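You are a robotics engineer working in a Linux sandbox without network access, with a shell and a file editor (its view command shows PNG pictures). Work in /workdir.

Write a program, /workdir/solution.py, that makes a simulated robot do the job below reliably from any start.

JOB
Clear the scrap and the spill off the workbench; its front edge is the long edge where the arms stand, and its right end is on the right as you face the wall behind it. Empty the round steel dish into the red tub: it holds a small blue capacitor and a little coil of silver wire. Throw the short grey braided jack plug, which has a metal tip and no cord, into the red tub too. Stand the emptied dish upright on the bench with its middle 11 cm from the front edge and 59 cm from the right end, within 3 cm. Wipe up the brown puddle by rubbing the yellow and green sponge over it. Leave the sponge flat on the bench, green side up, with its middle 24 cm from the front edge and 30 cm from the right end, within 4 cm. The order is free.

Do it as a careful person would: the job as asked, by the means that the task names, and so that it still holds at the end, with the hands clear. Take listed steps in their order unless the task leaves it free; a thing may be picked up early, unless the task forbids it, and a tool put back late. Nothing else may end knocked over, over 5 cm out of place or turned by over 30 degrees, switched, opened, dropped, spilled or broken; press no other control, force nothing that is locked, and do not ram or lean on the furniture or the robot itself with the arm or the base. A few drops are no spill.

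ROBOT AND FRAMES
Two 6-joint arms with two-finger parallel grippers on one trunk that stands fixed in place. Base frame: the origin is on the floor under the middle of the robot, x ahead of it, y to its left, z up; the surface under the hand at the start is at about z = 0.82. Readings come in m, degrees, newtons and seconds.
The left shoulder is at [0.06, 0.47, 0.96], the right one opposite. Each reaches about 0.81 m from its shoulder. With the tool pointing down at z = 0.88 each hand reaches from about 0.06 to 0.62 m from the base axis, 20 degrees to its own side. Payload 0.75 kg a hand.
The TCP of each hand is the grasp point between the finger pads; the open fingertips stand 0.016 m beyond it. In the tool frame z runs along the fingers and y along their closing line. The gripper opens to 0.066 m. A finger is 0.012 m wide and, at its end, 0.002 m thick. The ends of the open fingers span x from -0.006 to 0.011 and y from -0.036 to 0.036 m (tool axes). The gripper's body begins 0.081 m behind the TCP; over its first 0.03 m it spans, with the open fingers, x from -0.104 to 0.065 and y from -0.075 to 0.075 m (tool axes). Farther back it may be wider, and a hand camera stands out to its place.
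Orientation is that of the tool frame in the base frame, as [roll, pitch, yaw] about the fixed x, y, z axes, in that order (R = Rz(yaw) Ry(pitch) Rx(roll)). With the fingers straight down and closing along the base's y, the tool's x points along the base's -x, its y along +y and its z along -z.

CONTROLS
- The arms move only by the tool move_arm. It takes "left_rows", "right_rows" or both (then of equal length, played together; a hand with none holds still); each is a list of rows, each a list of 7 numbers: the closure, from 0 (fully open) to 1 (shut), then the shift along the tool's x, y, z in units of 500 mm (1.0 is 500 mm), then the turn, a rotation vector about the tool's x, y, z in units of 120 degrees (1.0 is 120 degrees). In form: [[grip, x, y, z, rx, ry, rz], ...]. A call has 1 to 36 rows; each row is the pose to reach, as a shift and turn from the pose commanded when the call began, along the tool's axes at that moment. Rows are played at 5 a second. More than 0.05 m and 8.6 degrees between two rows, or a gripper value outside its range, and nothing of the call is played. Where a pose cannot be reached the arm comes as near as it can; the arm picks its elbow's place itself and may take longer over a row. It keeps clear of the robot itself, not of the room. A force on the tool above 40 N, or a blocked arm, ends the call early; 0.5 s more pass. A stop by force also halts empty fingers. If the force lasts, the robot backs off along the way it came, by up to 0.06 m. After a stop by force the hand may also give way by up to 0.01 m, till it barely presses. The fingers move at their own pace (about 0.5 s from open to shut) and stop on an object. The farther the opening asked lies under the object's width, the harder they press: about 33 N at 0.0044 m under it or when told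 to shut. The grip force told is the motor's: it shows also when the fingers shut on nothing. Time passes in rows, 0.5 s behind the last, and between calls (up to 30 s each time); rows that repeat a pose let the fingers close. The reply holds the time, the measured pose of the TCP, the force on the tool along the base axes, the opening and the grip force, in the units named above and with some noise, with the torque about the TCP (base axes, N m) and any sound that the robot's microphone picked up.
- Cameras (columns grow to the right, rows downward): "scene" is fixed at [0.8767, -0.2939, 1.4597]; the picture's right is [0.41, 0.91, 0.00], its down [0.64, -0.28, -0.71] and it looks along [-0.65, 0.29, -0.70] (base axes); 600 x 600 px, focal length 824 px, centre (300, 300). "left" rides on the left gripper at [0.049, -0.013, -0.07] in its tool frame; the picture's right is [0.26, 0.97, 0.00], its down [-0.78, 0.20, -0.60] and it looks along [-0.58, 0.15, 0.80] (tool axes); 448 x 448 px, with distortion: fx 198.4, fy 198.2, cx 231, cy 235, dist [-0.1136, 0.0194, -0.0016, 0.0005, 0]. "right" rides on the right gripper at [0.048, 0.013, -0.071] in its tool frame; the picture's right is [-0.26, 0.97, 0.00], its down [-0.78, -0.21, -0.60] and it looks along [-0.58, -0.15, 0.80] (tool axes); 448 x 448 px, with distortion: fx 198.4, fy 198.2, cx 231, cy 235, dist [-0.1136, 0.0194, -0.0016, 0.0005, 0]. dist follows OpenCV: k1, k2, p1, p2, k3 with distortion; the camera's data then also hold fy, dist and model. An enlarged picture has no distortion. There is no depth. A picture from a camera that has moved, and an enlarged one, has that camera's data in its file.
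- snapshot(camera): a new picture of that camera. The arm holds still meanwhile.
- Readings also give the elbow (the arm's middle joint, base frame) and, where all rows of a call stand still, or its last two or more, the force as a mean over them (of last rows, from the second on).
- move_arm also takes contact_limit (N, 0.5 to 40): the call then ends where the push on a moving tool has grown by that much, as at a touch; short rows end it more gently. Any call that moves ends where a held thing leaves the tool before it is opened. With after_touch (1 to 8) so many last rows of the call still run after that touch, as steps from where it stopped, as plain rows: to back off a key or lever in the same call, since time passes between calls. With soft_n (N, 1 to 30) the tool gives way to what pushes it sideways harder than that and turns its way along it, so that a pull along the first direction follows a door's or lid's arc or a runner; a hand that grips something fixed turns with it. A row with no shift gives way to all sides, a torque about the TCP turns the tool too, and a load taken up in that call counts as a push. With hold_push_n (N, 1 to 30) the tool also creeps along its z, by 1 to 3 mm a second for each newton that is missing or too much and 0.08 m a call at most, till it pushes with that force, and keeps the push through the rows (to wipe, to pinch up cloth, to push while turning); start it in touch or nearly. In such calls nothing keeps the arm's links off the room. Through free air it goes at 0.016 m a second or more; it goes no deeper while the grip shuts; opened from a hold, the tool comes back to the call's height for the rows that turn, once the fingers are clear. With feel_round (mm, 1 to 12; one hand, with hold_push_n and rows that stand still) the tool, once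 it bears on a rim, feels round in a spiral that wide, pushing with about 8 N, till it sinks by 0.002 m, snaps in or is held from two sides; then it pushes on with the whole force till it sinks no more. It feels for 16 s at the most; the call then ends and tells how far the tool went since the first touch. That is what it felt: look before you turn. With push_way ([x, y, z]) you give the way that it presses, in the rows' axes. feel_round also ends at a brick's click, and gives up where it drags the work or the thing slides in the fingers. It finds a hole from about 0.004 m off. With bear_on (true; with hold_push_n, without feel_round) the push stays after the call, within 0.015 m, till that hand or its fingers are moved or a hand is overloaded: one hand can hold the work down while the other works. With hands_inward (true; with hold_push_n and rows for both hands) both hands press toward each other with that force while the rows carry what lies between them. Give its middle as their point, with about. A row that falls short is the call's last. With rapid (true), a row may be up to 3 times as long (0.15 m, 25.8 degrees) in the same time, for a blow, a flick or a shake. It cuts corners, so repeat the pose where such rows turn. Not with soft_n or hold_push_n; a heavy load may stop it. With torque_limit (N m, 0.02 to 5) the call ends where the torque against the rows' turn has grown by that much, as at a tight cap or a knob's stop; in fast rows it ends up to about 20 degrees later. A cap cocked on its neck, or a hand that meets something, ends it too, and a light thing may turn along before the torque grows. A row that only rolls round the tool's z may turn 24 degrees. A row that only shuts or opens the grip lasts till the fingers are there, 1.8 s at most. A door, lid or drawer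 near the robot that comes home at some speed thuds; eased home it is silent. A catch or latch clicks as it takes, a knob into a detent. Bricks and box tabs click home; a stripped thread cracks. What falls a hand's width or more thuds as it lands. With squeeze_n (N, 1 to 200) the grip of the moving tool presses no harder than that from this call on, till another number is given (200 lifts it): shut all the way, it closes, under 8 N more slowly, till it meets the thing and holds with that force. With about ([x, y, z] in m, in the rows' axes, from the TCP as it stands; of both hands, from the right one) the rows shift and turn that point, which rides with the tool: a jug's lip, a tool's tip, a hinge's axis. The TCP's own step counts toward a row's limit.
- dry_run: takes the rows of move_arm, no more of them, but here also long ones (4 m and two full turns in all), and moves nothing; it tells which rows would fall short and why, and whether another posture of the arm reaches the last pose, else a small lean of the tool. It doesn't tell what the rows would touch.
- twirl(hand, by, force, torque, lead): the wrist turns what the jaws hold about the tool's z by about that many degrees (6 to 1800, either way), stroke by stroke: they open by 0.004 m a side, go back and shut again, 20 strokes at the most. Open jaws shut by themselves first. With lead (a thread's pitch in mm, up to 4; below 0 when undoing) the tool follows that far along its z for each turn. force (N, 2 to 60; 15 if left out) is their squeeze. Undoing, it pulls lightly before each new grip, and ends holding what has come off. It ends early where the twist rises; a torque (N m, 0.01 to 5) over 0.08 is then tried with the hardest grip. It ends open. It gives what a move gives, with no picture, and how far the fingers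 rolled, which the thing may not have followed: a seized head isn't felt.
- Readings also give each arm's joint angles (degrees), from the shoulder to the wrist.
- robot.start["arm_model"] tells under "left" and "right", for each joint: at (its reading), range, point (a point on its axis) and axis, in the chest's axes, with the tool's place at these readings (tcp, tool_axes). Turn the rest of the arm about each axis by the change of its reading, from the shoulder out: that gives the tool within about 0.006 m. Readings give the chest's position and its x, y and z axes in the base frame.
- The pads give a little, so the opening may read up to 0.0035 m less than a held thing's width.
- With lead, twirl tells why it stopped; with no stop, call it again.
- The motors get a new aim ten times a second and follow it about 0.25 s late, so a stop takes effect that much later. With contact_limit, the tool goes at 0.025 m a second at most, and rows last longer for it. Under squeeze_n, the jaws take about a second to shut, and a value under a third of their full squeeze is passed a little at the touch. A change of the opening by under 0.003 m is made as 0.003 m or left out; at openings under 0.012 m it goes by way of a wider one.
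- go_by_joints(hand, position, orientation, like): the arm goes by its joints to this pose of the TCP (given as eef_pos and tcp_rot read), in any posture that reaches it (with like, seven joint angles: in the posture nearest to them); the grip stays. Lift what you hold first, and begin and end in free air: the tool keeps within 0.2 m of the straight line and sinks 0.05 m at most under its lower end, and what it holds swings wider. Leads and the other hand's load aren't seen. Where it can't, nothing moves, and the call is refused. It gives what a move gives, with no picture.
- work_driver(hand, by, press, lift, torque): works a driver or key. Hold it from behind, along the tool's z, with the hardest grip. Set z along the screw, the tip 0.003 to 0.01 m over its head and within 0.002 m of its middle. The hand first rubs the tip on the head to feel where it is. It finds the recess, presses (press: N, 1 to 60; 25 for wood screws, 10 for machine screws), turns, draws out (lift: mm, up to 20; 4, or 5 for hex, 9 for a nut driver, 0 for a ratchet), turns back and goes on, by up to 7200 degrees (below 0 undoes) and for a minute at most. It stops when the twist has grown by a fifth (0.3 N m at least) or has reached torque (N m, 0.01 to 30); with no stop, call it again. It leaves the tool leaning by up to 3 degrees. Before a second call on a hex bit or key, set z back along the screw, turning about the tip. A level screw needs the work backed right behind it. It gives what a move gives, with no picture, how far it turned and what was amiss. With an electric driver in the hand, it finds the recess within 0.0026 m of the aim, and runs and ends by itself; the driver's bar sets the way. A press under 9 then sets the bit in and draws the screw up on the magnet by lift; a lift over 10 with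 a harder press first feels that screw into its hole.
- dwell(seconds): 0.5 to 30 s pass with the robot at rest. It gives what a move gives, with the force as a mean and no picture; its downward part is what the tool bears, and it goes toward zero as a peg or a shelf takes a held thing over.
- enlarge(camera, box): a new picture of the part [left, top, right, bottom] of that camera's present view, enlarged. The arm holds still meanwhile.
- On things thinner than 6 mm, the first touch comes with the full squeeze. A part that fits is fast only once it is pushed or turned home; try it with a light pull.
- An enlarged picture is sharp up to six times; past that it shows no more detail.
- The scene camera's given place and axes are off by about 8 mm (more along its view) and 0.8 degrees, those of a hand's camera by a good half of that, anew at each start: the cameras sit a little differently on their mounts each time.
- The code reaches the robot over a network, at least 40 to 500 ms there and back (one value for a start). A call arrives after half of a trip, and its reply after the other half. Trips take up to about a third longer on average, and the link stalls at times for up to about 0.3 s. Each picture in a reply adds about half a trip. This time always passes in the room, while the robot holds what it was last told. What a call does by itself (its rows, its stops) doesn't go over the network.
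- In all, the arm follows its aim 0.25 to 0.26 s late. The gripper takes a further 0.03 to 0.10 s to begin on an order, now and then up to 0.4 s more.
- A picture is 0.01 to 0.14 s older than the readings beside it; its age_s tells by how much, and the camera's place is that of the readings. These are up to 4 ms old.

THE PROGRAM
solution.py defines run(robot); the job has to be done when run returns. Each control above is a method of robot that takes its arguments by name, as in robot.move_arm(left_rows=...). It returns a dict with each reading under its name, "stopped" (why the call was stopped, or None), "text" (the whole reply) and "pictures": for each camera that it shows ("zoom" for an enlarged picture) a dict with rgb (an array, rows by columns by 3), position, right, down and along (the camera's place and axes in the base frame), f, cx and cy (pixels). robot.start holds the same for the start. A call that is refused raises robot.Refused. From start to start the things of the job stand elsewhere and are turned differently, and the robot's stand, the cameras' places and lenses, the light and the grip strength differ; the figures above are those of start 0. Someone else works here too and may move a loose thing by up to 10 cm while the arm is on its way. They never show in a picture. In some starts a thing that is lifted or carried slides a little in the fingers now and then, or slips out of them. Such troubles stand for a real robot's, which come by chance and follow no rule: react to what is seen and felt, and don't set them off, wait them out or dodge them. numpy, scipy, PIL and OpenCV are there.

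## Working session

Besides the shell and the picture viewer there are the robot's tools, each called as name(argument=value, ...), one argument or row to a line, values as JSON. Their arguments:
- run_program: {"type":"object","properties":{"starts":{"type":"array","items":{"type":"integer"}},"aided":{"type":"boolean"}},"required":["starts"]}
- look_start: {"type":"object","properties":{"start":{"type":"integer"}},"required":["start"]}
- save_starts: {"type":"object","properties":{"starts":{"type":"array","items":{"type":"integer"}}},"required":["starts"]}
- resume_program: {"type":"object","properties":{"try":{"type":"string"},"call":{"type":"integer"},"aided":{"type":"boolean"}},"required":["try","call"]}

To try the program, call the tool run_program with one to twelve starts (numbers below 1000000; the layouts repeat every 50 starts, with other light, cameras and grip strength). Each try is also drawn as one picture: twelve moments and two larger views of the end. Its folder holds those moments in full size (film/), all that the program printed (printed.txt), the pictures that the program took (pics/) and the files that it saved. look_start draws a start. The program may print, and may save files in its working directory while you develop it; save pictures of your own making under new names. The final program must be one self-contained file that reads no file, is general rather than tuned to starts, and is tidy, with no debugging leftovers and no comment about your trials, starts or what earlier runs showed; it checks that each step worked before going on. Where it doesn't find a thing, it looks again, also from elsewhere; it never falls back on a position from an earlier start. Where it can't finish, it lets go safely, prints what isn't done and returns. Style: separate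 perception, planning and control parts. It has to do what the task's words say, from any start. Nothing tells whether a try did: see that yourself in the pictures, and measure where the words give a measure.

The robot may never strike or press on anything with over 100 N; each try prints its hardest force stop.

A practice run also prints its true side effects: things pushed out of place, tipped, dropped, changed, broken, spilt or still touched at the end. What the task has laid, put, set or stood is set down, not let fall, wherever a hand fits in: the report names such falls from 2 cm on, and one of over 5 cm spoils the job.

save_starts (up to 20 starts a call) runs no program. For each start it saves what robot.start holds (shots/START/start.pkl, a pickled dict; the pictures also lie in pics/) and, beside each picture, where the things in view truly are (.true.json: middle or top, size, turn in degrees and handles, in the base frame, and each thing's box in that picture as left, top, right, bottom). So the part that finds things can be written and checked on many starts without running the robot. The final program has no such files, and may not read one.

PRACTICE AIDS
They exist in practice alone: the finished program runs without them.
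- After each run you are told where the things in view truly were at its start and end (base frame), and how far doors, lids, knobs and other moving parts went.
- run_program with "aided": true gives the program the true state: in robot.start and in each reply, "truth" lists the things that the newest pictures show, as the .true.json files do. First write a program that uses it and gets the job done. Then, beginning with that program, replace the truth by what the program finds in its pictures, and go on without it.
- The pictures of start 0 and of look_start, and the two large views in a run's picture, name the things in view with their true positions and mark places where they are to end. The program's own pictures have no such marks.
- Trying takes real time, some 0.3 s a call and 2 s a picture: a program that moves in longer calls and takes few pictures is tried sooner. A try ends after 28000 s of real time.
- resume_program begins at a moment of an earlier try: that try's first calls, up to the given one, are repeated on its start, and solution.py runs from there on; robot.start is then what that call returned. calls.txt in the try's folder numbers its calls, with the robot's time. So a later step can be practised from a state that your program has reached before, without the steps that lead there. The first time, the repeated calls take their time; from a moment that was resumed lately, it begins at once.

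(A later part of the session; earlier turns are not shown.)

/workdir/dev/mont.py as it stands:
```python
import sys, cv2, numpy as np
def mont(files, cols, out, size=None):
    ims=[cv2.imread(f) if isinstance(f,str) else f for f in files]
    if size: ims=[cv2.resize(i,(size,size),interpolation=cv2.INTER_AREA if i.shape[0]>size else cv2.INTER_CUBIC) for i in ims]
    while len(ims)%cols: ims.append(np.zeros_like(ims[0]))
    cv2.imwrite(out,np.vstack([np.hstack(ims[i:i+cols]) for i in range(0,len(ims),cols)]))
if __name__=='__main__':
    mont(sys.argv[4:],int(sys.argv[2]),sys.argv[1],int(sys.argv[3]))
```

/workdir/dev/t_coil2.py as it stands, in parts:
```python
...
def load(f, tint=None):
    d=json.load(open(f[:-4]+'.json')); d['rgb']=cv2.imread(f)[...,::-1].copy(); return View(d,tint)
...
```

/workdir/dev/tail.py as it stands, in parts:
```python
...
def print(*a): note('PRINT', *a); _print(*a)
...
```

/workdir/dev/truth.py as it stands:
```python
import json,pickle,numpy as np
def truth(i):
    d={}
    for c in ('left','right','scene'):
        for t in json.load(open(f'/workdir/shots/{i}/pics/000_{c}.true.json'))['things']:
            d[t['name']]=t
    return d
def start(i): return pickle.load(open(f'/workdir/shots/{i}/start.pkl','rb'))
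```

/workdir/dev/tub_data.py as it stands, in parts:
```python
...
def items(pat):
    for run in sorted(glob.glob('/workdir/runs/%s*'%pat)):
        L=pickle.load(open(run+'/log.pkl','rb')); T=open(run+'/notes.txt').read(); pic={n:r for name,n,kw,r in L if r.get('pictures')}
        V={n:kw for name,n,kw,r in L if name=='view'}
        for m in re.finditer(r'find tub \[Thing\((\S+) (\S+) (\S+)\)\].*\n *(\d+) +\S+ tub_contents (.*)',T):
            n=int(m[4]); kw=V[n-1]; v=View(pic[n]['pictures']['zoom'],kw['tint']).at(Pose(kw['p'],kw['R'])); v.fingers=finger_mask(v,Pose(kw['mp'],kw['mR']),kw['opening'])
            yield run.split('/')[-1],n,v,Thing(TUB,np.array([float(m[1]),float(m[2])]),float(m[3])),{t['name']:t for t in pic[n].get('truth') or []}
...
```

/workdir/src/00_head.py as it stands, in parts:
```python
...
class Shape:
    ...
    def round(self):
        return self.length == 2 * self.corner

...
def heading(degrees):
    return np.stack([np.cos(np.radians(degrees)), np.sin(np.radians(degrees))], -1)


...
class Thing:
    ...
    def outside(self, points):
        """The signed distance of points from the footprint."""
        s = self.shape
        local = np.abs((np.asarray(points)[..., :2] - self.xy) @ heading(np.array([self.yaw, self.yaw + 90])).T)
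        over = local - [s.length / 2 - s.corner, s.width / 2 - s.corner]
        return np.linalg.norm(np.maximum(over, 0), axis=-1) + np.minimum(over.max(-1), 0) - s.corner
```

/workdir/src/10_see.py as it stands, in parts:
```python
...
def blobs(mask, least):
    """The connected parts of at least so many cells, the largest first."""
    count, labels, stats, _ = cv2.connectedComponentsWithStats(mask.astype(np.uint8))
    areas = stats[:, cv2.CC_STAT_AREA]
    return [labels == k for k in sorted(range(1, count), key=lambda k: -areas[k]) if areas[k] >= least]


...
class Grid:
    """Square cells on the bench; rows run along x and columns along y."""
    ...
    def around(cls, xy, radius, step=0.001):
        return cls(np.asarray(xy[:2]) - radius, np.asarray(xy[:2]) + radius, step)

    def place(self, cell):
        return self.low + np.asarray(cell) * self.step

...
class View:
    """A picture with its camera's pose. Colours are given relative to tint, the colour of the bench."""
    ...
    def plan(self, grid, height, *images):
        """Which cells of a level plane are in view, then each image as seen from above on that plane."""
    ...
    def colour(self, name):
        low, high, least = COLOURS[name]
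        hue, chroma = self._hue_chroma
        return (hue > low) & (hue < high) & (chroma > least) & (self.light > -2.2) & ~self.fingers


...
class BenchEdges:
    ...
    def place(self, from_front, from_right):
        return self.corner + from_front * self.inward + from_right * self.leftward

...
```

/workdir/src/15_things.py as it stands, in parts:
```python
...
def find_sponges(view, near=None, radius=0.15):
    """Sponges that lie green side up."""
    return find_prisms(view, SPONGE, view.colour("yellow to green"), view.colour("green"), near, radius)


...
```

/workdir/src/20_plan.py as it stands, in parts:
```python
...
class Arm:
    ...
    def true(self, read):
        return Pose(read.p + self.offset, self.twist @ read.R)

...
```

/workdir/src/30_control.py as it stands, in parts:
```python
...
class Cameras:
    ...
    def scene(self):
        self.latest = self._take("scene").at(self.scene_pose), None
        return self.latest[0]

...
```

View /workdir/dev/m1.png

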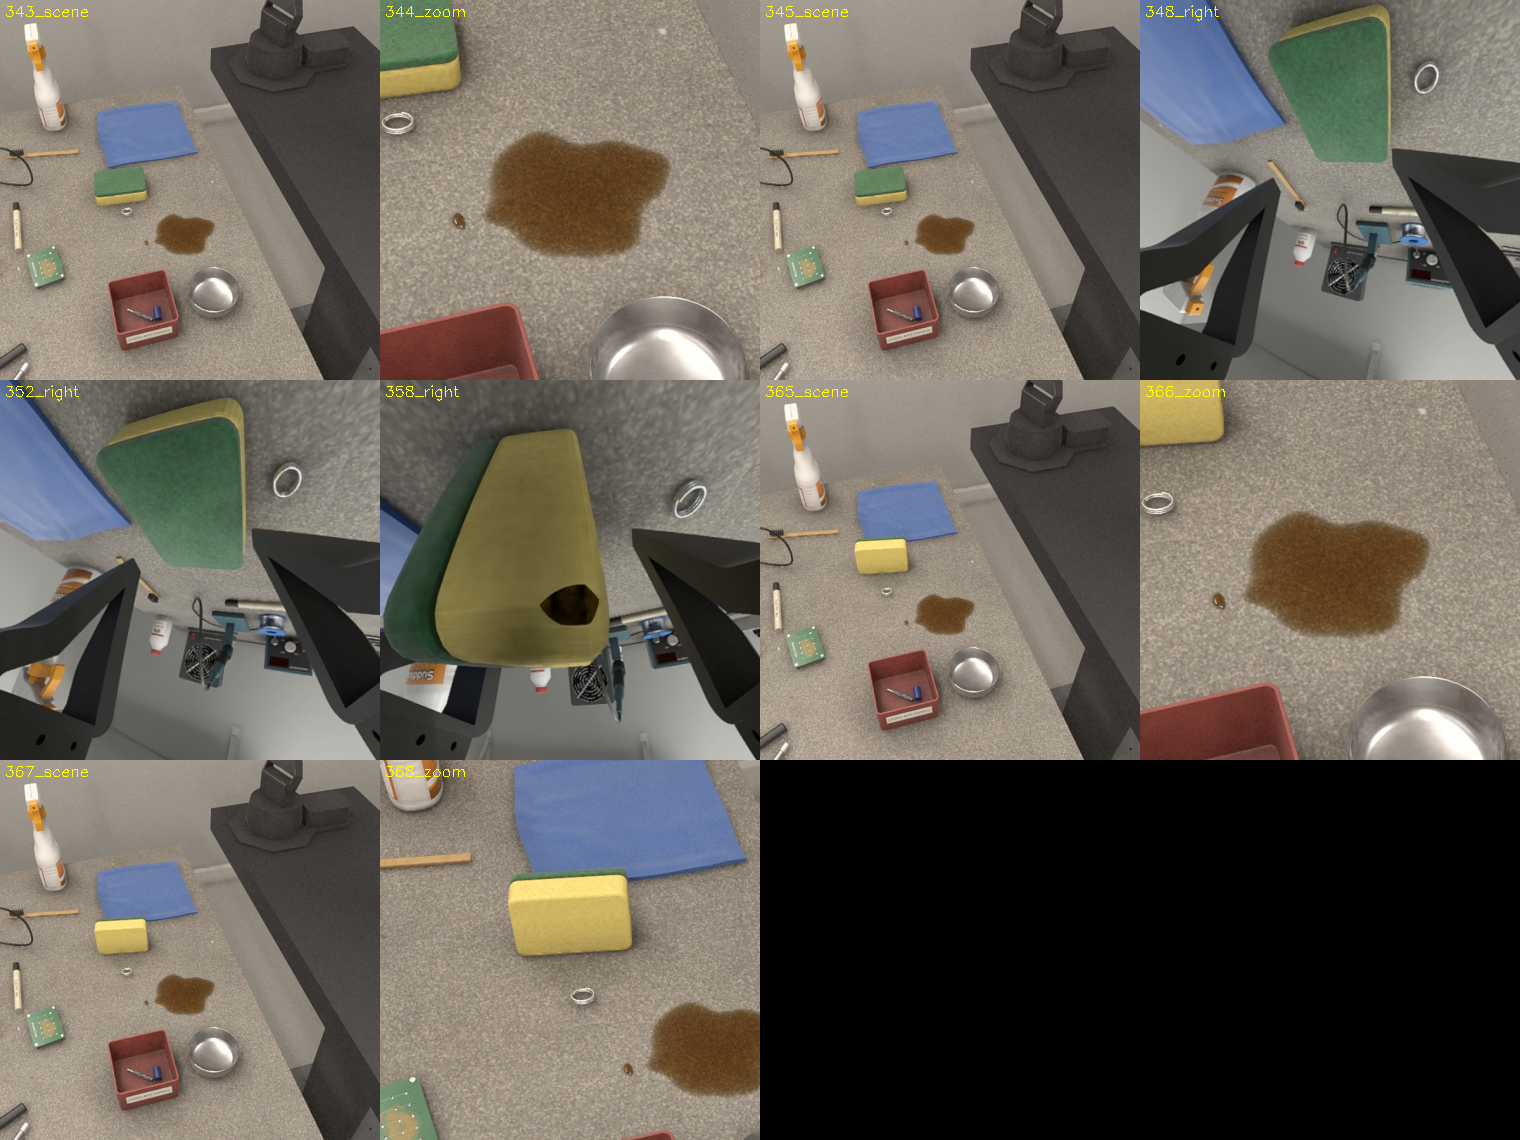

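```bash
cd /workdir; cat src/00_head.py | sed -n 1,178p; cat dev/lib.py; cat dev/replay.py | head -60
```

```text
"""Clears a workbench with two arms: scrap into the tub, dish and sponge to their places, puddle wiped up.

Perception  matches the grain of the bench top between the cameras. That yields one map of the bench,
            the true pose of a hand from one picture, and the places of the things.
Planning    chooses hands, grasps and paths that are in reach and clear of the things on the bench.
Control     moves the hands to true poses.
Job         runs the steps and checks each one.

Lengths are in metres and angles in degrees, in the robot's base frame.
"""
import copy
import re
from collections import Counter
from contextlib import suppress
from dataclasses import dataclass, replace
from functools import cached_property
from itertools import product
from typing import NamedTuple

import cv2
import numpy as np
from scipy.ndimage import map_coordinates
from scipy.optimize import least_squares, minimize
from scipy.spatial.transform import Rotation

BENCH_Z = 0.82
HANDS = ("left", "right")

# Goals: distance from the front edge, distance from the right end.
GOALS = {"dish": (0.11, 0.59), "sponge": (0.24, 0.30)}


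@dataclass(frozen=True)
class Shape:
    """An upright prism with rounded corners."""
    length: float
    width: float
    corner: float
    height: float

    @property
    def round(self):
        return self.length == 2 * self.corner

    @property
    def hull(self):
        """Points round the foot and the top, in the shape's own frame."""
        spokes = heading(np.arange(15, 360, 30.0))
        ring = np.sign(spokes) * (np.array([self.length, self.width]) / 2 - self.corner) + self.corner * spokes
        ring = np.r_[ring, (ring + np.roll(ring, 1, axis=0)) / 2]
        return np.concatenate([np.c_[ring, np.full(len(ring), z)] for z in (0, self.height)])


TUB = Shape(0.0895, 0.0895, 0.006, 0.055)
SPONGE = Shape(0.095, 0.065, 0.008, 0.031)
DISH = Shape(0.079, 0.079, 0.0395, 0.029)
PLUG = Shape(0.044, 0.007, 0.003, 0.007)
CAPACITOR = Shape(0.019, 0.0125, 0.002, 0.0125)
COIL = Shape(0.016, 0.016, 0.008, 0.01)

FULL_OPENING = 0.066
FINGERTIP = 0.016  # how far the fingertips stand beyond the TCP
X_AXIS, Y_AXIS, UP = np.eye(3)
FINGERS_DOWN = np.diag([-1.0, 1.0, -1.0])


class Failed(Exception):
    """A step could not be done."""


class Moved(Failed):
    """A thing is not where it seemed to be."""


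TROUBLES = (Failed, ValueError, cv2.error)  # a fit can also break down on a poor picture


# ---------------------------------------------------------------- geometry

def turn(axis, degrees):
    """The rotation about an axis; either may be an array of many."""
    vectors = np.asarray(axis, float) * np.asarray(degrees, float)[..., None]
    return Rotation.from_rotvec(vectors.reshape(-1, 3), degrees=True).as_matrix().reshape(vectors.shape + (3,))


def turn_between(a, b):
    """The rotation vector, in base axes, that takes orientation a to b."""
    return Rotation.from_matrix(b @ a.T).as_rotvec(degrees=True)


def wrapped(degrees):
    return (degrees + 180) % 360 - 180


def heading(degrees):
    return np.stack([np.cos(np.radians(degrees)), np.sin(np.radians(degrees))], -1)


def bearing(vector):
    return np.degrees(np.arctan2(vector[..., 1], vector[..., 0]))


def at_height(xy, height=0.0):
    """The point at this height over the bench."""
    xy = np.asarray(xy, float)[..., :2]
    return np.concatenate([xy, np.full(xy.shape[:-1] + (1,), BENCH_Z + height)], -1)


def distance(a, b):
    return float(np.linalg.norm(np.subtract(a, b)))


@dataclass(frozen=True, eq=False)
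class Pose:
    """A position and an orientation, or arrays of many."""
    p: np.ndarray
    R: np.ndarray

    @classmethod
    def stack(cls, poses):
        return cls(np.array([pose.p for pose in poses]), np.array([pose.R for pose in poses]))

    def __getitem__(self, index):
        return Pose(self.p[index], self.R[index])

    def __matmul__(self, other):
        """Chains two poses, or carries points from this frame into its parent."""
        if isinstance(other, Pose):
            return Pose(self.p + (self.R @ other.p[..., None])[..., 0], self.R @ other.R)
        return (self.p if self.p.ndim == 1 else self.p[..., None, :]) + other @ np.swapaxes(self.R, -1, -2)

    def inverse(self):
        back = np.swapaxes(self.R, -1, -2)
        return Pose(-(back @ self.p[..., None])[..., 0], back)

    def raised(self, height):
        return self.shifted(height * UP)

    def shifted(self, shift):
        return Pose(self.p + shift, self.R)

    def nudged(self, change):
        """Shifted by the first three numbers and turned by the last three (radians)."""
        return Pose(self.p + change[:3], Rotation.from_rotvec(change[3:]).as_matrix() @ self.R)

    def toward(self, other, share):
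        return Pose(self.p + share * (other.p - self.p), turn(turn_between(self.R, other.R), share) @ self.R)


@dataclass(frozen=True, eq=False)
class Thing:
    """A thing that rests on the bench; yaw is the heading of its length."""
    shape: Shape
    xy: np.ndarray
    yaw: float = 0.0

    @property
    def pose(self):
        return Pose(at_height(self.xy), turn(UP, self.yaw))

    @property
    def hull(self):
        return self.pose @ self.shape.hull

    def turned_like(self, other):
        """The same thing, its yaw given as near to the other's as its symmetry allows."""
        if self.shape.round:
            return replace(self, yaw=other.yaw)
        folds = 4 if self.shape.length == self.shape.width else 2
        return replace(self, yaw=other.yaw + wrapped(folds * (self.yaw - other.yaw)) / folds)

    def outside(self, points):
        """The signed distance of points from the footprint."""
        s = self.shape
        local = np.abs((np.asarray(points)[..., :2] - self.xy) @ heading(np.array([self.yaw, self.yaw + 90])).T)
        over = local - [s.length / 2 - s.corner, s.width / 2 - s.corner]
        return np.linalg.norm(np.maximum(over, 0), axis=-1) + np.minimum(over.max(-1), 0) - s.corner

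import glob,sys,pickle,time,json
sys.path.insert(0,'/workdir/dev')
from mont import mont
from truth import truth,start
for _f in sorted(glob.glob('/workdir/src/*.py')): exec(compile(open(_f).read(),_f,'exec'))
def readpose(r,h): return Pose(np.array(r[h+'_eef_pos']),Rotation.from_euler('xyz',r[h+'_tcp_rot'],degrees=True).as_matrix())
def tyaw(t):
    if 'yaw' in t: return t['yaw']
    c=np.array(t['corners']); e=c[1]-c[0]; e2=c[2]-c[1]
    return bearing(e2 if np.linalg.norm(e2)>np.linalg.norm(e) else e)
def mkview(d):
    v=View.__new__(View); v.__dict__.update({k:x for k,x in d.items() if k not in 'pR'}); v.pose=Pose(d['p'],d['R']); return v
import pickle,sys,glob,os
def load(run,current=False):
    """returns (namespace, fake robot) for replaying a logged run"""
    d=sorted(glob.glob('/workdir/runs/%s*'%run))[0]; L=pickle.load(open(d+'/log.pkl','rb'))
    src=''.join(open(f).read() for f in sorted(glob.glob('/workdir/src/*.py'))) if current else open(d+'/solution.py').read().split('# ================================================================ dev recorder')[0]
    import types; m=types.ModuleType('sol'); sys.modules['sol']=m; exec(compile(src,'sol','exec'),m.__dict__)
    class End(BaseException): pass
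    class Fake:
        class Refused(Exception): pass
        start=L[0][3]; n=0; calls=[e for e in L[1:] if e[0]!='view']
        def __getattr__(s,name):
            def call(**kw):
                if s.n>=len(s.calls) or s.calls[s.n][0]!=name: raise End(s.n)
                s.n+=1; return dict(s.calls[s.n-1][3],text='')
            return call
    Fake.End=End
    return m,Fake()
```

```bash
cd /workdir; cat src/30_control.py; sed -n 1,175p src/10_see.py
```

```text
# ---------------------------------------------------------------- control

class Stopped(Failed):
    """A move ended early."""

    def __init__(self, reason):
        super().__init__(reason)
        row = re.search(r"row (\d+)", reason)
        self.rows_played = int(row[1]) - 1 if row else 0
        self.slip = "held thing" in reason


@dataclass(eq=False)
class Load:
    """A held thing: where it was taken, the grip it was taken with, and how it has given way since."""
    name: str
    origin: Thing
    first_grip: Pose
    sag: np.ndarray

    @property
    def grip(self):
        return sagged(self.first_grip, self.sag)

    @property
    def points(self):
        return self.grip.inverse() @ self.origin.shape.hull


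class Hand:
    """Moves one tool along true poses, taking up the sag and the play that weight and friction give its joints."""
    PLAY = np.array([0.22, 1.15, 0.45, 0.2, 0.25, 0.15])
    SAG = np.array([0, 4.5, 0, 0, 0, 0])  # for each metre that the wrist stands out
    ROWS_A_CALL = 22

    def __init__(self, robot, readings, name):
        self.robot, self.readings, self.name = robot, readings, name
        self.given_mount = self.read.inverse() @ View(readings["pictures"][name]).pose
        self.arm = Arm(readings["arm_model"][name], np.array(readings["chest position"]), self.given_mount)
        self.aim = self._holding_aim(self.arm.joints(self.read))  # the joint angles last commanded
        self.aimed_opening = FULL_OPENING
        self.load = None

    @property
    def read(self):
        orientation = Rotation.from_euler("xyz", self.readings[self.name + "_tcp_rot"], degrees=True).as_matrix()
        return Pose(np.array(self.readings[self.name + "_eef_pos"]), orientation)

    @property
    def pose(self):
        return self.arm.true(self.read)

    @property
    def opening(self):
        return self.readings[self.name + "_width"]

    @property
    def holds(self):
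        return self.opening > 0.0012 and self.readings[self.name + "_gripper_force"] > 2.5

    @property
    def bears(self):
        """Whether the tool or its load rests on something: the upward force is more than the joints' friction."""
        return self.readings[self.name + "_force"][2] > 12.5

    def _holding_aim(self, joints):
        """The command that just bears the arm's weight at these joint angles."""
        return joints - self.SAG * distance(self.arm.forearm(joints).p[:2], self.arm.shoulder[:2])

    def _send(self, steps):
        closure = float(np.clip(1 - self.aimed_opening / FULL_OPENING, 0, 1))
        rows = [np.r_[closure, step.p / 0.5, turn_between(np.eye(3), step.R) / 120].tolist() for step in steps]
        try:
            reply = self.robot.move_arm(**{self.name + "_rows": rows})
        except self.robot.Refused as refusal:
            raise Failed(f"the {self.name} arm refused a move: {refusal}") from refusal
        self.readings.update(reply)
        if reply["stopped"]:
            self.aim = self.arm.joints(self.read)
            raise Stopped(reply["stopped"])

    def _play(self, poses):
        """One call. Each joint's command leads it by its play, in the direction in which it is to go."""
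        joints = self.arm.joints(self.read)
        lead = np.clip(wrapped(self.aim - self._holding_aim(joints)), -self.PLAY, self.PLAY)
        commanded, steps = self.arm.tool(self._holding_aim(joints) + lead).inverse(), []
        for goal in self.arm.joints(self.arm.as_read(Pose.stack(poses))):
            joints, lead = goal, np.clip(lead + 6 * wrapped(goal - joints), -self.PLAY, self.PLAY)
            steps.append(commanded @ self.arm.tool(self._holding_aim(joints) + lead))
        self._send(steps)
        reached = self._holding_aim(self.arm.joints(self.read))
        driven = np.abs(lead) >= self.PLAY
        self.aim = reached + np.where(driven, lead, wrapped(self._holding_aim(joints) + lead - reached))

    def follow(self, path, step=0.02, swing=5.0):
        """Goes through the poses of a path, by at most this step and this swing in a row. Fails if the load is lost."""
        poses, slips = [self.pose], 0
        for goal in path:
            start = poses[-1]
            angle = np.linalg.norm(turn_between(start.R, goal.R))
            count = int(max(distance(start.p, goal.p) / step, angle / swing)) + 1
            poses += [start.toward(goal, (k + 1) / count) for k in range(count)]
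        del poses[0]
        while poses:
            played = self.ROWS_A_CALL
            try:
                self._play(poses[:played])
            except Stopped as stop:
                played, slips = max(stop.rows_played - 1, 0), slips + 1
                if not stop.slip or slips > 12:
                    raise
                self.set_opening(self.aimed_opening)
            if self.load and not self.holds:
                raise Failed(f"the {self.load.name} is not in the fingers")
            del poses[:played]

    def go(self, *path, step=0.004, swing=5.0, tolerance=0.002):
        """Goes slowly along a path and corrects what is left of the way, unless the tool has met something."""
        self.follow(path, step, swing)
        for _ in range(2):
            if distance(self.pose.p, path[-1].p) > tolerance and not self.bears:
                self.follow(path[-1:], 0.005)

    def set_opening(self, opening):
        """Moves the fingers and waits for them. A soft thing that gives way can end the call, so it is repeated."""
        self.aimed_opening = opening
        for _ in range(4):
            with suppress(Stopped):
                return self._send([Pose(np.zeros(3), np.eye(3))] * 5)


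class Cameras:
    """Takes pictures and ties them to one map of the bench."""

    def __init__(self, robot):
        self.robot = robot
        self.map = None
        self.tints = {}
        self.scene_pose = View(robot.start["pictures"]["scene"]).pose
        self.latest = None  # the last whole view, and the hand that took it

    def _take(self, camera):
        view = View(self.robot.snapshot(camera=camera)["pictures"][camera], self.tints.get(camera))
        self.tints[camera] = view.tint
        return view

    def scene(self):
        self.latest = self._take("scene").at(self.scene_pose), None
        return self.latest[0]

    def glance(self, hand):
        """The view from a hand at its pose as read, and the tool's pose as read."""
        view = self._take(hand.name)
        return view, view.pose @ hand.given_mount.inverse()

    def locate(self, hand, view, read, searches):
        """Finds the true pose of a hand's view and learns from it how the arm's readings err. None if it can't.

        Each search is a reach in cells of the map, and a guess of how much higher the hand is than it seems.
        """
        mount = hand.arm.camera
        view.fingers = finger_mask(view, mount, hand.opening)
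        for reach, higher in searches:
            located = self.map.locate(view.at(hand.arm.true(read).raised(higher) @ mount), reach)
            if located is not None:
                true = located.pose @ mount.inverse()
                hand.arm.offset, hand.arm.twist = true.p - read.p, true.R @ read.R.T
                return located
        return None

    def look(self, hand):
        """The view from a hand at its true pose, or failing that at the pose last learnt."""
        view, read = self.glance(hand)
        located = self.locate(hand, view, read, [(22, 0), (60, 0), (40, -0.015), (40, 0.015)])
        self.latest = located or view.at(hand.arm.true(read) @ hand.arm.camera), hand
        return self.latest[0]

    def tool_in_latest(self):
        """The true pose of the tool that took the latest view."""
        view, hand = self.latest
        return view.pose @ hand.arm.camera.inverse()

    def zoom(self, point, radius):
        """An enlarged picture of what lies round a point in the latest view."""
        view, hand = self.latest
        camera, size = hand.name if hand else "scene", view.rgb.shape[0]
        side = int(np.clip(2 * radius * view.focal[0] / distance(point, view.pose.p), size / 6, size))
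        left, top = np.clip(np.round(view.project(point) - side / 2), 0, size - side).astype(int).tolist()
        picture = self.robot.enlarge(camera=camera, box=[left, top, left + side, top + side])["pictures"]["zoom"]
        close = View(picture, view.tint).at(view.pose)
        if hand:
            close.fingers = finger_mask(close, hand.arm.camera, hand.opening)
        return close

# ---------------------------------------------------------------- perception: pictures

# Hue range and least chroma, relative to the colour of the bench.
COLOURS = {"red": (-20, 23, 0.22), "brown": (27, 74, 0.16), "yellow to green": (73, 172, 0.24),
           "green": (128, 172, 0.24), "blue": (212, 275, 0.20)}
WORK_AREA = (np.array([0.17, -0.45]), np.array([0.68, 0.50]))


def blur(image, sigma):
    return cv2.GaussianBlur(np.asarray(image, np.float32), (0, 0), sigma)


def masked_blur(image, mask, sigma):
    return blur(image * mask, sigma) / (blur(mask, sigma) + 1e-4)


def grown(mask, radius):
    """The mask dilated, or eroded for a negative radius."""
    kernel = cv2.getStructuringElement(cv2.MORPH_ELLIPSE, (2 * abs(radius) + 1,) * 2)
    return (cv2.dilate if radius > 0 else cv2.erode)(mask.astype(np.uint8), kernel) > 0


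def blobs(mask, least):
    """The connected parts of at least so many cells, the largest first."""
    count, labels, stats, _ = cv2.connectedComponentsWithStats(mask.astype(np.uint8))
    areas = stats[:, cv2.CC_STAT_AREA]
    return [labels == k for k in sorted(range(1, count), key=lambda k: -areas[k]) if areas[k] >= least]


def filled(mask):
    """The convex hull of a mask."""
    hull = cv2.convexHull(np.argwhere(mask)[:, ::-1].astype(np.int32))
    return cv2.fillConvexPoly(np.zeros(mask.shape, np.uint8), hull, 1) > 0


def sample(image, uv):
    return map_coordinates(np.asarray(image, np.float32), np.moveaxis(uv[..., ::-1], -1, 0), order=1, mode="nearest")


class Grid:
    """Square cells on the bench; rows run along x and columns along y."""

    def __init__(self, low, high, step=0.001):
        self.step = step
        self.low = np.round(np.asarray(low, float) / step) * step
        self.shape = tuple(np.maximum(np.round((np.asarray(high) - self.low) / step).astype(int), 2))

    @classmethod
    def around(cls, xy, radius, step=0.001):
        return cls(np.asarray(xy[:2]) - radius, np.asarray(xy[:2]) + radius, step)

    def place(self, cell):
        return self.low + np.asarray(cell) * self.step

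    def cell(self, xy):
        return (np.asarray(xy)[..., :2] - self.low) / self.step

    def points(self, height=0.0):
        return at_height(self.place(np.moveaxis(np.indices(self.shape), 0, -1)), height)


class View:
    """A picture with its camera's pose. Colours are given relative to tint, the colour of the bench."""

    def __init__(self, picture, tint=None):
        self.rgb = np.asarray(picture["rgb"])
        axes = np.array([picture["right"], picture["down"], picture["along"]], float).T
        self.pose = Pose(np.array(picture["position"], float), Rotation.from_matrix(axes).as_matrix())
        self.focal = np.array([picture["f"], picture.get("fy", picture["f"])], float)
        self.centre = np.array([picture["cx"], picture["cy"]], float) - 0.5
        self.distortion = np.array(picture.get("dist", np.zeros(5)), float)
        self.fingers = np.zeros(self.rgb.shape[:2], bool)
        self.tint = self._bench_colour() if tint is None else tint

    def _bench_colour(self):
        uv = np.moveaxis(np.indices(self.rgb.shape[:2])[::-1, 3::6, 3::6], 0, -1).reshape(-1, 2)
        xy = self.on_plane(uv)[:, :2]
        colours = self.rgb[uv[:, 1], uv[:, 0]].astype(float) + 4
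        pale = (colours.mean(1) > 62) & (colours.min(1) > 0.55 * colours.max(1))
        on_bench = pale & np.all((xy > (0.28, -0.4)) & (xy < (0.6, 0.45)), axis=1)
        return np.median(colours[on_bench if on_bench.sum() > 60 else slice(None)], axis=0)

    def at(self, pose):
        view = copy.copy(self)
        view.pose = pose
        return view

    def hidden_by(self, *hulls):
        """The same view, in which what each set of points encloses counts as covered."""
        view, mask = copy.copy(self), np.zeros(self.fingers.shape, np.uint8)
        for hull in hulls:
            if np.all((hull - self.pose.p) @ self.pose.R[:, 2] > 0):
                cv2.fillConvexPoly(mask, cv2.convexHull(np.round(self.project(hull)).astype(np.int32)), 1)
        view.fingers = self.fingers | grown(mask, 4)
        return view

    def project(self, points):
        q = (np.asarray(points) - self.pose.p) @ self.pose.R
        x, y = np.clip(np.moveaxis(q[..., :2] / np.maximum(q[..., 2:], 1e-4), -1, 0), -5, 5)
        k1, k2, p1, p2, k3 = self.distortion
        r = x * x + y * y
        radial = 1 + r * (k1 + r * (k2 + r * k3))
        bent = [x * radial + 2 * p1 * x * y + p2 * (r + 2 * x * x), y * radial + p1 * (r + 2 * y * y) + 2 * p2 * x * y]
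        return np.stack(bent, -1) * self.focal + self.centre

    def on_plane(self, uv, height=0.0):
        """Where the rays through these pixels meet the level plane at this height over the bench."""
        bent = ((np.asarray(uv, float) - self.centre) / self.focal).reshape(-1, 1, 2)
        steps = (cv2.TERM_CRITERIA_COUNT, 20, 0)
        flat = cv2.undistortPointsIter(bent, np.eye(3), self.distortion, None, None, steps).reshape(-1, 2)
        rays = np.c_[flat, np.ones(len(flat))] @ self.pose.R.T
        return self.pose.p + rays * ((BENCH_Z + height - self.pose.p[2]) / np.minimum(rays[:, 2:], -1e-3))

    def shows(self, uv):
        inside = np.all((uv > 1) & (uv < np.array(self.fingers.shape[::-1]) - 2), axis=-1)
        return inside & (sample(self.fingers, uv) < 0.01)

    def plan(self, grid, height, *images):
        """Which cells of a level plane are in view, then each image as seen from above on that plane."""
        uv = self.project(grid.points(height)).astype(np.float32)
        middle = self.on_plane(np.array(self.fingers.shape[::-1]) / 2, height)[0]
        sigma = max(0.4 * grid.step / self.pixel_size(middle), 0.1)
        warped = [cv2.remap(blur(image, sigma), uv, None, cv2.INTER_LINEAR, borderMode=cv2.BORDER_REPLICATE)
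                  for image in images]
        return self.shows(uv), *warped

    def pixel_size(self, points):
        """About how much of the bench one pixel covers at these points."""
        ray = np.asarray(points) - self.pose.p
        far = np.linalg.norm(ray, axis=-1)
        off_axis = np.maximum(ray @ self.pose.R[:, 2] / far, 0.05)
        return far / self.focal[0] * off_axis / np.sqrt(np.maximum(-ray[..., 2] / far, 0.01))

    @cached_property
    def light(self):
        return np.log((self.rgb.mean(-1, dtype=np.float32) + 4) / np.float32(self.tint.mean()))

    @cached_property
    def _hue_chroma(self):
        logs = np.log((blur(self.rgb, 0.7) + 4) / self.tint.astype(np.float32))
        a, b = logs[..., 0] - logs[..., 1], logs[..., 1] - logs[..., 2]
        return (np.degrees(np.arctan2(b, a)) + 60) % 360 - 60, np.hypot(a, b)

    @property
    def chroma(self):
        return self._hue_chroma[1]

    @property
    def black(self):
        """Where the robot itself, or another black thing, may hide something."""
        return self.fingers | ((self.light < -0.7) & (self.chroma < 0.22))

    def colour(self, name):
        low, high, least = COLOURS[name]
        hue, chroma = self._hue_chroma
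        return (hue > low) & (hue < high) & (chroma > least) & (self.light > -2.2) & ~self.fingers


# ---------------------------------------------------------------- perception: the bench and the cameras

def grain(view, grid):
    """The speckle of the bare bench at unit contrast, and the cells in which it shows."""
    seen, light, chroma = view.plan(grid, 0.0, view.light, view.chroma)
    smooth = blur(light, 2.0)
    other = ~seen | (blur(chroma, 1.5) > 0.15) | (smooth < -0.8) | (np.abs(smooth - blur(light, 5.0)) > 0.06)
    bare = ~grown(other, 3) & (view.pixel_size(grid.points()) < 0.003)
    speckle = (blur(light, 1.0) - masked_blur(light, bare, 4.0)) * bare
    contrast = np.sqrt(masked_blur(speckle ** 2, bare, 10))
    bare &= contrast > 0.003
    return np.clip(speckle / (contrast + 1e-4), -2.5, 2.5) * bare, bare


class BenchMap:
    """The grain of the bench top, against which a picture's true camera pose is found."""
```

```bash
cd /workdir
cat > dev/t_cloth.py <<'E'
import sys; sys.path.insert(0,'/workdir/dev')
from lib import *
# top views round the sponge in all layouts, gap to the blue cloth on each long side
tiles=[]
for s in range(50):
    st=pickle.load(open(f'/workdir/shots/{s}/start.pkl','rb'))
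    v=View(st['pictures']['scene'])
    sp=find_sponges(v)
    if not sp: print(s,'none'); continue
    sp=sp[0]
    g=Grid.around(sp.xy,0.14)
    seen,blue=v.plan(g,0.002,v.colour('blue'))
    bl=blobs(seen&(blue>.5),1500)
    if bl:
        pts=g.place(np.argwhere(bl[0])); loc=(pts-sp.xy)@heading(np.array([sp.yaw,sp.yaw+90])).T
        out=[]
        for side in(-1,1):
            m=(np.abs(loc[:,0])<0.05)&(side*loc[:,1]>0)
            out.append(round(1000*(np.min(side*loc[m,1])-0.0325)) if m.any() else None)
        print(s,np.round(sp.xy,3),round(sp.yaw),'gap',round(1000*sp.outside(pts).min()),out)
E
python -B dev/t_cloth.py; python - <<'E'
import json,glob
t=json.load(open(glob.glob('/workdir/shots/31/pics/*scene.true.json')[0]))
print(json.dumps(t)[:3000])
E
```

```text
0 [ 0.465 -0.232] 157 gap 22 [None, 22]
1 [ 0.312 -0.178] 136 gap 25 [None, 41]
2 [ 0.269 -0.117] 19 gap 18 [17, None]
3 [ 0.285 -0.206] 27 gap 26 [25, None]
4 [ 0.43  -0.174] 19 gap 18 [19, None]
5 [ 0.279 -0.1  ] 32 gap 24 [23, None]
6 [ 0.371 -0.091] 3 gap 56 [56, None]
7 [ 0.285 -0.159] 114 gap 16 [None, None]
8 [ 0.389 -0.205] 7 gap 23 [23, None]
9 [ 0.362 -0.237] 152 gap 10 [None, 7]
10 [ 0.415 -0.176] 70 gap 8 [22, None]
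11 [ 0.344 -0.202] 61 gap 12 [18, None]
12 [ 0.436 -0.182] 177 gap 22 [None, 22]
13 [ 0.298 -0.119] 141 gap 7 [None, 4]
14 [ 0.388 -0.233] 162 gap 24 [None, 24]
15 [ 0.27  -0.166] 29 gap 12 [10, None]
16 [ 0.356 -0.18 ] 173 gap 28 [None, 28]
17 [ 0.326 -0.166] 28 gap 19 [18, None]
18 [ 0.358 -0.175] 84 gap 21 [None, None]
19 [ 0.308 -0.121] 10 gap 33 [33, None]
20 [ 0.301 -0.224] 174 gap 9 [None, 8]
21 [ 0.333 -0.161] 25 gap 17 [15, None]
22 [ 0.356 -0.242] 0 gap 13 [12, None]
23 [ 0.337 -0.174] 79 gap 44 [None, None]
24 [ 0.498 -0.131] 25 gap 10 [8, None]
25 [ 0.345 -0.166] 178 gap 38 [None, 38]
26 [ 0.281 -0.174] 104 gap 13 [None, None]
27 [ 0.301 -0.1  ] 107 gap 9 [None, None]
28 [ 0.347 -0.162] 83 gap 13 [None, None]
29 [ 0.278 -0.165] 13 gap 41 [41, None]
30 [ 0.359 -0.159] 87 gap 13 [None, None]
31 [ 0.515 -0.167] 173 gap 35 [None, 35]
32 [ 0.294 -0.17 ] 171 gap 25 [None, 25]
33 [ 0.261 -0.17 ] 91 gap 27 [None, None]
34 [ 0.307 -0.142] 80 gap 18 [115, None]
35 [ 0.377 -0.227] 33 gap 14 [12, None]
36 [ 0.289 -0.096] 123 gap 19 [None, 28]
37 [ 0.373 -0.187] 123 gap 20 [None, 27]
38 [ 0.297 -0.17 ] 133 gap 18 [None, 21]
39 [ 0.298 -0.179] 39 gap 14 [12, None]
40 [ 0.319 -0.159] 64 gap 20 [48, None]
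41 [ 0.35  -0.149] 157 gap 9 [None, 7]
42 [ 0.249 -0.205] 100 gap 15 [None, None]
43 [ 0.349 -0.163] 72 gap 10 [18, None]
44 [ 0.353 -0.112] 31 gap 32 [34, None]
45 [ 0.374 -0.175] 73 gap 19 [67, None]
46 [ 0.396 -0.153] 178 gap 63 [None, 63]
47 [ 0.317 -0.208] 107 gap 12 [None, 25]
48 [ 0.306 -0.089] 179 gap 28 [None, 28]
49 [ 0.29  -0.219] 38 gap 20 [20, None]
{"time_s": 0.0, "things": [{"name": "blue capacitor", "centre": [0.547, -0.074, 0.83], "size": [0.032, 0.013, 0.012], "yaw": -90.0, "tilt": 0, "foot_top_z": [0.824, 0.836], "box": [251, 526, 285, 542]}, {"name": "red battery recycling tub", "centre": [0.512, 0.105, 0.847], "size": [0.09, 0.09, 0.055], "yaw": 179.0, "tilt": 0, "foot_top_z": [0.82, 0.875], "box": [422, 429, 547, 554]}, {"name": "tinned wire coil", "centre": [0.515, -0.08, 0.827], "size": [0.02, 0.014, 0.006], "yaw": -90.0, "tilt": 0, "foot_top_z": [0.824, 0.83], "box": [254, 497, 277, 513]}, {"name": "braided jack plug", "centre": [0.347, 0.166, 0.824], "size": [0.044, 0.007, 0.007], "yaw": -88.0, "tilt": 0, "foot_top_z": [0.82, 0.827], "box": [491, 374, 534, 382]}, {"name": "steel dish", "centre": [0.53, -0.08, 0.834], "size": [0.08, 0.078, 0.029], "yaw": -90.0, "tilt": 0, "foot_top_z": [0.82, 0.849], "box": [216, 467, 311, 557]}, {"name": "sponge", "centre": [0.497, -0.172, 0.836], "corners": [[0.545, -0.147, 0.823], [0.456, -0.137, 0.849], [0.449, -0.197, 0.823], [0.538, -0.207, 0.823]], "top_z": 0.852, "box": [111, 427, 210, 538]}, {"name": "microfibre cloth", "centre": [0.418, -0.332, 0.823], "corners": [[0.511, -0.241, 0.823], [0.325, -0.234, 0.823], [0.319, -0.42, 0.823], [0.505, -0.427, 0.823]], "top_z": 0.825, "own_corners": [[0.325, -0.234, 0.823], [0.319, -0.42, 0.823], [0.505, -0.427, 0.823], [0.511, -0.241, 0.823]], "lies_open": 1.0, "box":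 [0, 355, 131, 505]}]}
```

```bash
cd /workdir; cat dev/rec.py | head -70; cat dev/exp_resume.py; python -B - <<'E'
import pickle,numpy as np
np.set_printoptions(precision=4,suppress=True,linewidth=200)
L=pickle.load(open('runs/051_start731/log.pkl','rb'))
C=[e for e in L[1:] if e[0]!='view']
for n in range(312,323):
    e=C[n-1]
    print(n,e[0],{k:(np.array(v).shape if 'rows' in k else v) for k,v in e[1].items()} if isinstance(e[1],dict) else e[1], {k:e[3].get(k) for k in('time_s','right_eef_pos','right_tcp_rot','right_force','right_width','right_gripper_force','stopped')})
    if n==318:
        kw=e[1] if isinstance(e[1],dict) else e[2]
        r=np.array(kw['right_rows']); r[:,1:4]*=500; r[:,4:]*=120; print(r)
E
```

```text
# ================================================================ dev recorder
import pickle, traceback
LOG = []
class _Rec:
    def __init__(s, robot): s._r = robot; s.start = robot.start; s.Refused = robot.Refused; s.n = 0; s.truth = {}; s.t = 0; s._note(robot.start); LOG.append(('start', 0, {}, robot.start))
    def _note(s, r):
        for t in r.get('truth') or []: s.truth[t['name']] = t
        s.t = r.get('time_s', s.t)
    def __getattr__(s, name):
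        def call(**kw):
            r = getattr(s._r, name)(**kw); s.n += 1; s._note(r)
            LOG.append((name, s.n, kw, {k: v for k, v in r.items() if k != 'text'}))
            if r.get('stopped'): note('STOP', r['stopped'])
            if 'sound' in r['text'] or 'heard' in r['text']: note('SOUND', [l for l in r['text'].split('\n') if 'sound' in l or 'heard' in l])
            return r
        return call
REC = None
NOTES = []
def fmt(x):
    if isinstance(x, Thing): return 'Thing(%.4f %.4f %.1f)' % (*x.xy, x.yaw)
    if isinstance(x, Pose): return 'Pose(%s yaw %.1f tilt %.1f)' % (np.round(x.p, 4), bearing(x.R[:, 1]) - 90, np.degrees(np.arccos(np.clip(-x.R[2, 2], -1, 1))))
    if isinstance(x, np.ndarray): return np.array2string(x, precision=4, suppress_small=True)
    if isinstance(x, float): return '%.4g' % x
    if isinstance(x, (list, tuple)) and len(x) < 6: return '[' + ', '.join(map(fmt, x)) + ']'
    return str(x)
def note(*a): NOTES.append('%3d %5.1f ' % (REC.n, REC.t) + ' '.join(map(fmt, a)))
def recorded(body):
    def run(robot):
        global REC
        REC = _Rec(robot)
        try: body(REC)
        except BaseException: note(traceback.format_exc()); print(traceback.format_exc()[-150:])
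        pickle.dump(LOG, open('log.pkl', 'wb')); open('notes.txt', 'w').write('\n'.join(NOTES) + '\n')
    return run
_look = Cameras.look
def look(self, hand):
    v = _look(self, hand)
    LOG.append(('view', REC.n, dict(hand=hand.name, p=v.pose.p, R=v.pose.R, tint=v.tint, mp=hand.arm.camera.p, mR=hand.arm.camera.R, opening=hand.opening), {}))
    note('  look', hand.name, len(v.ties[0]) if hasattr(v, 'ties') else 'NOT LOCATED', hand.pose, np.round(hand.arm.offset * 1000, 1), np.round(turn_between(np.eye(3), hand.arm.twist), 1))
    return v
Cameras.look = look
_scene = Cameras.scene
def scene(self):
    v = _scene(self); LOG.append(('view', REC.n, dict(hand='scene', p=v.pose.p, R=v.pose.R, tint=v.tint), {})); return v
Cameras.scene = scene
_follow = Hand.follow
def follow(self, path, *a, **k):
    _follow(self, path, *a, **k)
    note('    moved', self.name, path[-1], 'err', np.round((self.pose.p - path[-1].p) * 1000, 1), np.round(turn_between(path[-1].R, self.pose.R), 1), 'F', self.readings[self.name + '_force'], 'w', self.opening)
Hand.follow = follow
ARM_MODEL = {"left": {"at": [60.25, 15.22, 0.0, 69.75, 0.0, 95.82, 60.19], "range": [[-175.0, 175.0], [-104.0, 70.0], [0.0, 0.0], [2.0, 178.0], [-175.0, 175.0], [-105.0, 126.0], [-175.0, 175.0]], "point": [[0.06, 0.47, -0.048], [0.06, 0.47, 0.0], [0.06, 0.47, 0.0], [0.1276, 0.3517, 0.2738], [0.2265, 0.1788, 0.2914], [0.2759, 0.0923, 0.3001], [0.2752, 0.0935, 0.1954]], "axis": [[0.0, 0.0, -1.0], [0.8682, 0.4962, 0.0], [0.0, 0.0, 0.0], [0.8682, 0.4962, 0.0], [-0.4943, 0.8648, -0.0877], [0.8682, 0.4962, 0.0], [0.0068, -0.0119, 0.9999]], "slides": [False, False, False, False, False, False, False], "tcp": [0.2746, 0.0947, 0.1004], "tool_axes": [[-1.0, 0.0001, 0.006], [0.0002, 0.9999, 0.0119], [-0.006, 0.0119, -0.9999]]}, "right":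 {"at": [-43.1, 2.44, 0.0, 85.3, -0.1, 94.36, -43.08], "range": [[-175.0, 175.0], [-104.0, 70.0], [0.0, 0.0], [2.0, 178.0], [-175.0, 175.0], [-105.0, 126.0], [-175.0, 175.0]], "point": [[0.06, -0.47, -0.0481], [0.06, -0.47, 0.0], [0.06, -0.47, 0.0], [0.1128, -0.5194, 0.2972], [0.2587, -0.6559, 0.3051], [0.3316, -0.7242, 0.309], [0.3287, -0.7217, 0.2044]], "axis": [[0.0, 0.0, 1.0], [0.6833, 0.7302, 0.0], [0.0, 0.0, 0.0], [0.6833, 0.7302, 0.0], [0.7296, -0.6827, 0.0395], [0.6833, 0.7301, -0.0017], [-0.0279, 0.0238, -0.9993]], "slides": [False, False, False, False, False, False, False], "tcp": [0.3261, -0.7194, 0.1094], "tool_axes": [[-0.9996, 0.001, 0.0271], [0.0016, 0.9997, 0.0238], [-0.0271, 0.0238, -0.9994]]}}
def _body(robot):
    start = dict(robot.start); pics = {}
    for cam in ("scene", "left", "right"):
        r = robot.snapshot(camera=cam); pics[cam] = r["pictures"][cam]; start.update(r)
    start["pictures"] = pics; start.setdefault("arm_model", ARM_MODEL); robot.start = start
    job = Job(robot); cell = job.cell
    cell.survey(); cell.park(); scene = job.cameras.scene()
    for n in ("tub", "dish", "sponge"): cell.spot(scene, n)
    cell.clutter = [c for c in cell.clutter if cell.edges.measure(c.xy)[0] > 0.33]
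    job.pours = 2; job.in_tub = {"plug", "coil"}
    for _ in range(3):
        if "capacitor" not in job.in_tub: job.attempt(job.gather_capacitor)
    cell.park(); print(job.in_tub)
run = recorded(_body)
312 move_arm 312 {'time_s': 689.0, 'right_eef_pos': [0.4984, -0.1561, 0.8869], 'right_tcp_rot': [-162.4, 23.8, 178.6], 'right_force': [3.3, 4.3, 7.2], 'right_width': 0.0657, 'right_gripper_force': 0.0, 'stopped': None}
313 move_arm 313 {'time_s': 689.8, 'right_eef_pos': [0.4987, -0.1595, 0.8802], 'right_tcp_rot': [-162.2, 23.8, 178.7], 'right_force': [10.1, 12.3, 2.4], 'right_width': 0.0657, 'right_gripper_force': 0.0, 'stopped': None}
314 move_arm 314 {'time_s': 690.7, 'right_eef_pos': [0.4969, -0.159, 0.8821], 'right_tcp_rot': [-162.0, 23.8, 178.3], 'right_force': [1.1, 0.6, -8.7], 'right_width': 0.0657, 'right_gripper_force': 0.1, 'stopped': None}
315 snapshot 315 {'time_s': None, 'right_eef_pos': None, 'right_tcp_rot': None, 'right_force': None, 'right_width': None, 'right_gripper_force': None, 'stopped': None}
316 move_arm 316 {'time_s': 693.4, 'right_eef_pos': [0.4998, -0.1587, 0.8688], 'right_tcp_rot': [-162.6, 24.4, 178.7], 'right_force': [3.2, 5.1, 5.9], 'right_width': 0.0657, 'right_gripper_force': 0.1, 'stopped': None}
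317 move_arm 317 {'time_s': 694.2, 'right_eef_pos': [0.4961, -0.1586, 0.8668], 'right_tcp_rot': [-162.3, 23.6, 178.6], 'right_force': [-1.5, -1.3, 3.6], 'right_width': 0.0657, 'right_gripper_force': 0.1, 'stopped': None}
318 move_arm 318 {'time_s': 698.9, 'right_eef_pos': [0.4971, -0.1794, 0.8441], 'right_tcp_rot': [177.9, 24.9, 171.0], 'right_force': [4.0, 3.1, 6.5], 'right_width': 0.0657, 'right_gripper_force': 0.1, 'stopped': None}
[[  0.     -10.4986  -6.3765  -9.1045  -1.0198  -1.2717   1.1132]
 [  0.     -13.8464  -9.1081 -14.0813  -1.5173  -1.7373   1.5478]
 [  0.     -14.0228 -10.728  -13.3771  -1.5385  -1.8062   1.5476]
 [  0.     -14.1996 -12.348  -12.6734  -1.5598  -1.875    1.5473]
 [  0.     -12.5231 -12.3731 -11.3745  -3.3599  -1.5605   2.3925]
 [  0.     -11.9813 -13.0254 -10.0919  -4.9827  -1.5756   3.0954]
 [  0.     -11.4421 -13.679   -8.809   -6.6053  -1.591    3.7978]
 [  0.     -10.9056 -14.3341  -7.5259  -8.2275  -1.6066   4.4999]
 [  0.     -10.3718 -14.9907  -6.2429  -9.8496  -1.6224   5.2015]
 [  0.      -9.8408 -15.649   -4.9599 -11.4715  -1.6384   5.9028]
 [  0.      -9.3127 -16.3092  -3.6771 -13.0931  -1.6547   6.6036]
 [  0.      -8.7877 -16.9712  -2.3947 -14.7146  -1.6712   7.3041]
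 [  0.      -8.2657 -17.6353  -1.1127 -16.3359  -1.688    8.0042]
 [  0.      -7.7471 -18.3016   0.1689 -17.9512  -1.752    8.4065]
 [  0.      -4.0125 -17.4084   8.4358 -17.2843  -1.4534   8.1419]
 [  0.       0.6839 -16.1045  16.6262 -16.7473  -0.9087   7.8193]
 [  0.       4.6338 -15.1206  23.4374 -16.3223  -0.4768   7.5638]
 [  0.       5.3993 -14.9323  25.1322 -16.3224  -0.4754   7.5625]
 [  0.       6.1649 -14.7439  26.8269 -16.3225  -0.4739   7.5612]
 [  0.       6.9304 -14.5556  28.5216 -16.3226  -0.4724   7.5599]]
319 move_arm 319 {'time_s': 699.7, 'right_eef_pos': [0.494, -0.177, 0.8452], 'right_tcp_rot': [178.2, 24.5, 170.6], 'right_force': [-6.2, -6.5, -2.0], 'right_width': 0.0657, 'right_gripper_force': 0.1, 'stopped': None}
320 move_arm 320 {'time_s': 700.5, 'right_eef_pos': [0.4967, -0.1773, 0.8457], 'right_tcp_rot': [178.0, 25.1, 170.8], 'right_force': [13.3, 13.3, -2.8], 'right_width': 0.0657, 'right_gripper_force': 0.0, 'stopped': None}
321 snapshot 321 {'time_s': None, 'right_eef_pos': None, 'right_tcp_rot': None, 'right_force': None, 'right_width': None, 'right_gripper_force': None, 'stopped': None}
322 move_arm 322 {'time_s': 702.7, 'right_eef_pos': [0.4964, -0.1776, 0.8448], 'right_tcp_rot': [177.9, 25.1, 171.0], 'right_force': [11.9, 12.5, -4.6], 'right_width': 0.0417, 'right_gripper_force': 0.1, 'stopped': None}
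```

```bash
cd /workdir; grep -h "plan_straddle" runs/0[1-5]*_start*/notes.txt | sed 's/.*plan_straddle //' | awk '{t=$NF; sub(/\)/,"",t); print $1, t}' | sort | uniq -c; grep -l "missed the sponge" runs/*/printed.txt; ls runs | sed 's/_.*//' | uniq -c | tail -42 | tr '\n' ' '
```

```text
      7 0 right
      1 0.09557 right
      1 0.2506 right
     82 right 0.0
     52 right 12.0
     11 right 24.0
runs/051_start731/printed.txt
      1 003       1 004       3 005       2 006       2 007       2 008       1 009       2 010       2 011       8 012       6 013       4 014      12 015      12 016      12 017       3 018       4 019      12 023      12 024      12 031      12 032      10 033      10 034      10 036       8 037       8 038       3 039      10 040      10 041      10 042      10 043       1 044       2 045       1 046       1 047       1 048       1 049      10 050       8 051 
```

```bash
cd /workdir; python -B - <<'E'
import pickle,numpy as np
L=pickle.load(open('runs/051_start731/log.pkl','rb'))
C=[e for e in L[1:] if e[0]!='view']
rows=C[317][2]['right_rows']
open('dev/probe_rows.py','w').write('ROWS = '+repr(rows)+'\n')
E
cat dev/probe_rows.py > solution.py; cat >> solution.py <<'E'
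import numpy as np
from scipy.spatial.transform import Rotation as Ro
CUTS = [4, 7, 10, 12, 14, 16, 18, 20]
def run(robot):
    P = [(np.array(r[1:4]) * .5, Ro.from_rotvec(np.array(r[4:]) * 120, degrees=True)) for r in ROWS]
    p0, R0, a = np.zeros(3), Ro.identity(), 0
    for b in CUTS:
        rows = [[0.0, *(R0.inv().apply(p - p0) / .5).tolist(), *((R0.inv() * R).as_rotvec(degrees=True) / 120).tolist()] for p, R in P[a:b]]
        r = robot.move_arm(right_rows=rows); p0, R0 = P[b - 1]; a = b
        s = robot.snapshot(camera="right")
        z = robot.enlarge(camera="scene", box=[110, 190, 270, 350])
        t = [t for t in s.get("truth") or [] if t["name"] == "sponge"]
        print(b, r["right_eef_pos"], r["right_tcp_rot"], r["right_force"], t[0]["centre"] if t else None, t[0].get("top_z") if t else None)
E
```

```text
(no output)
```

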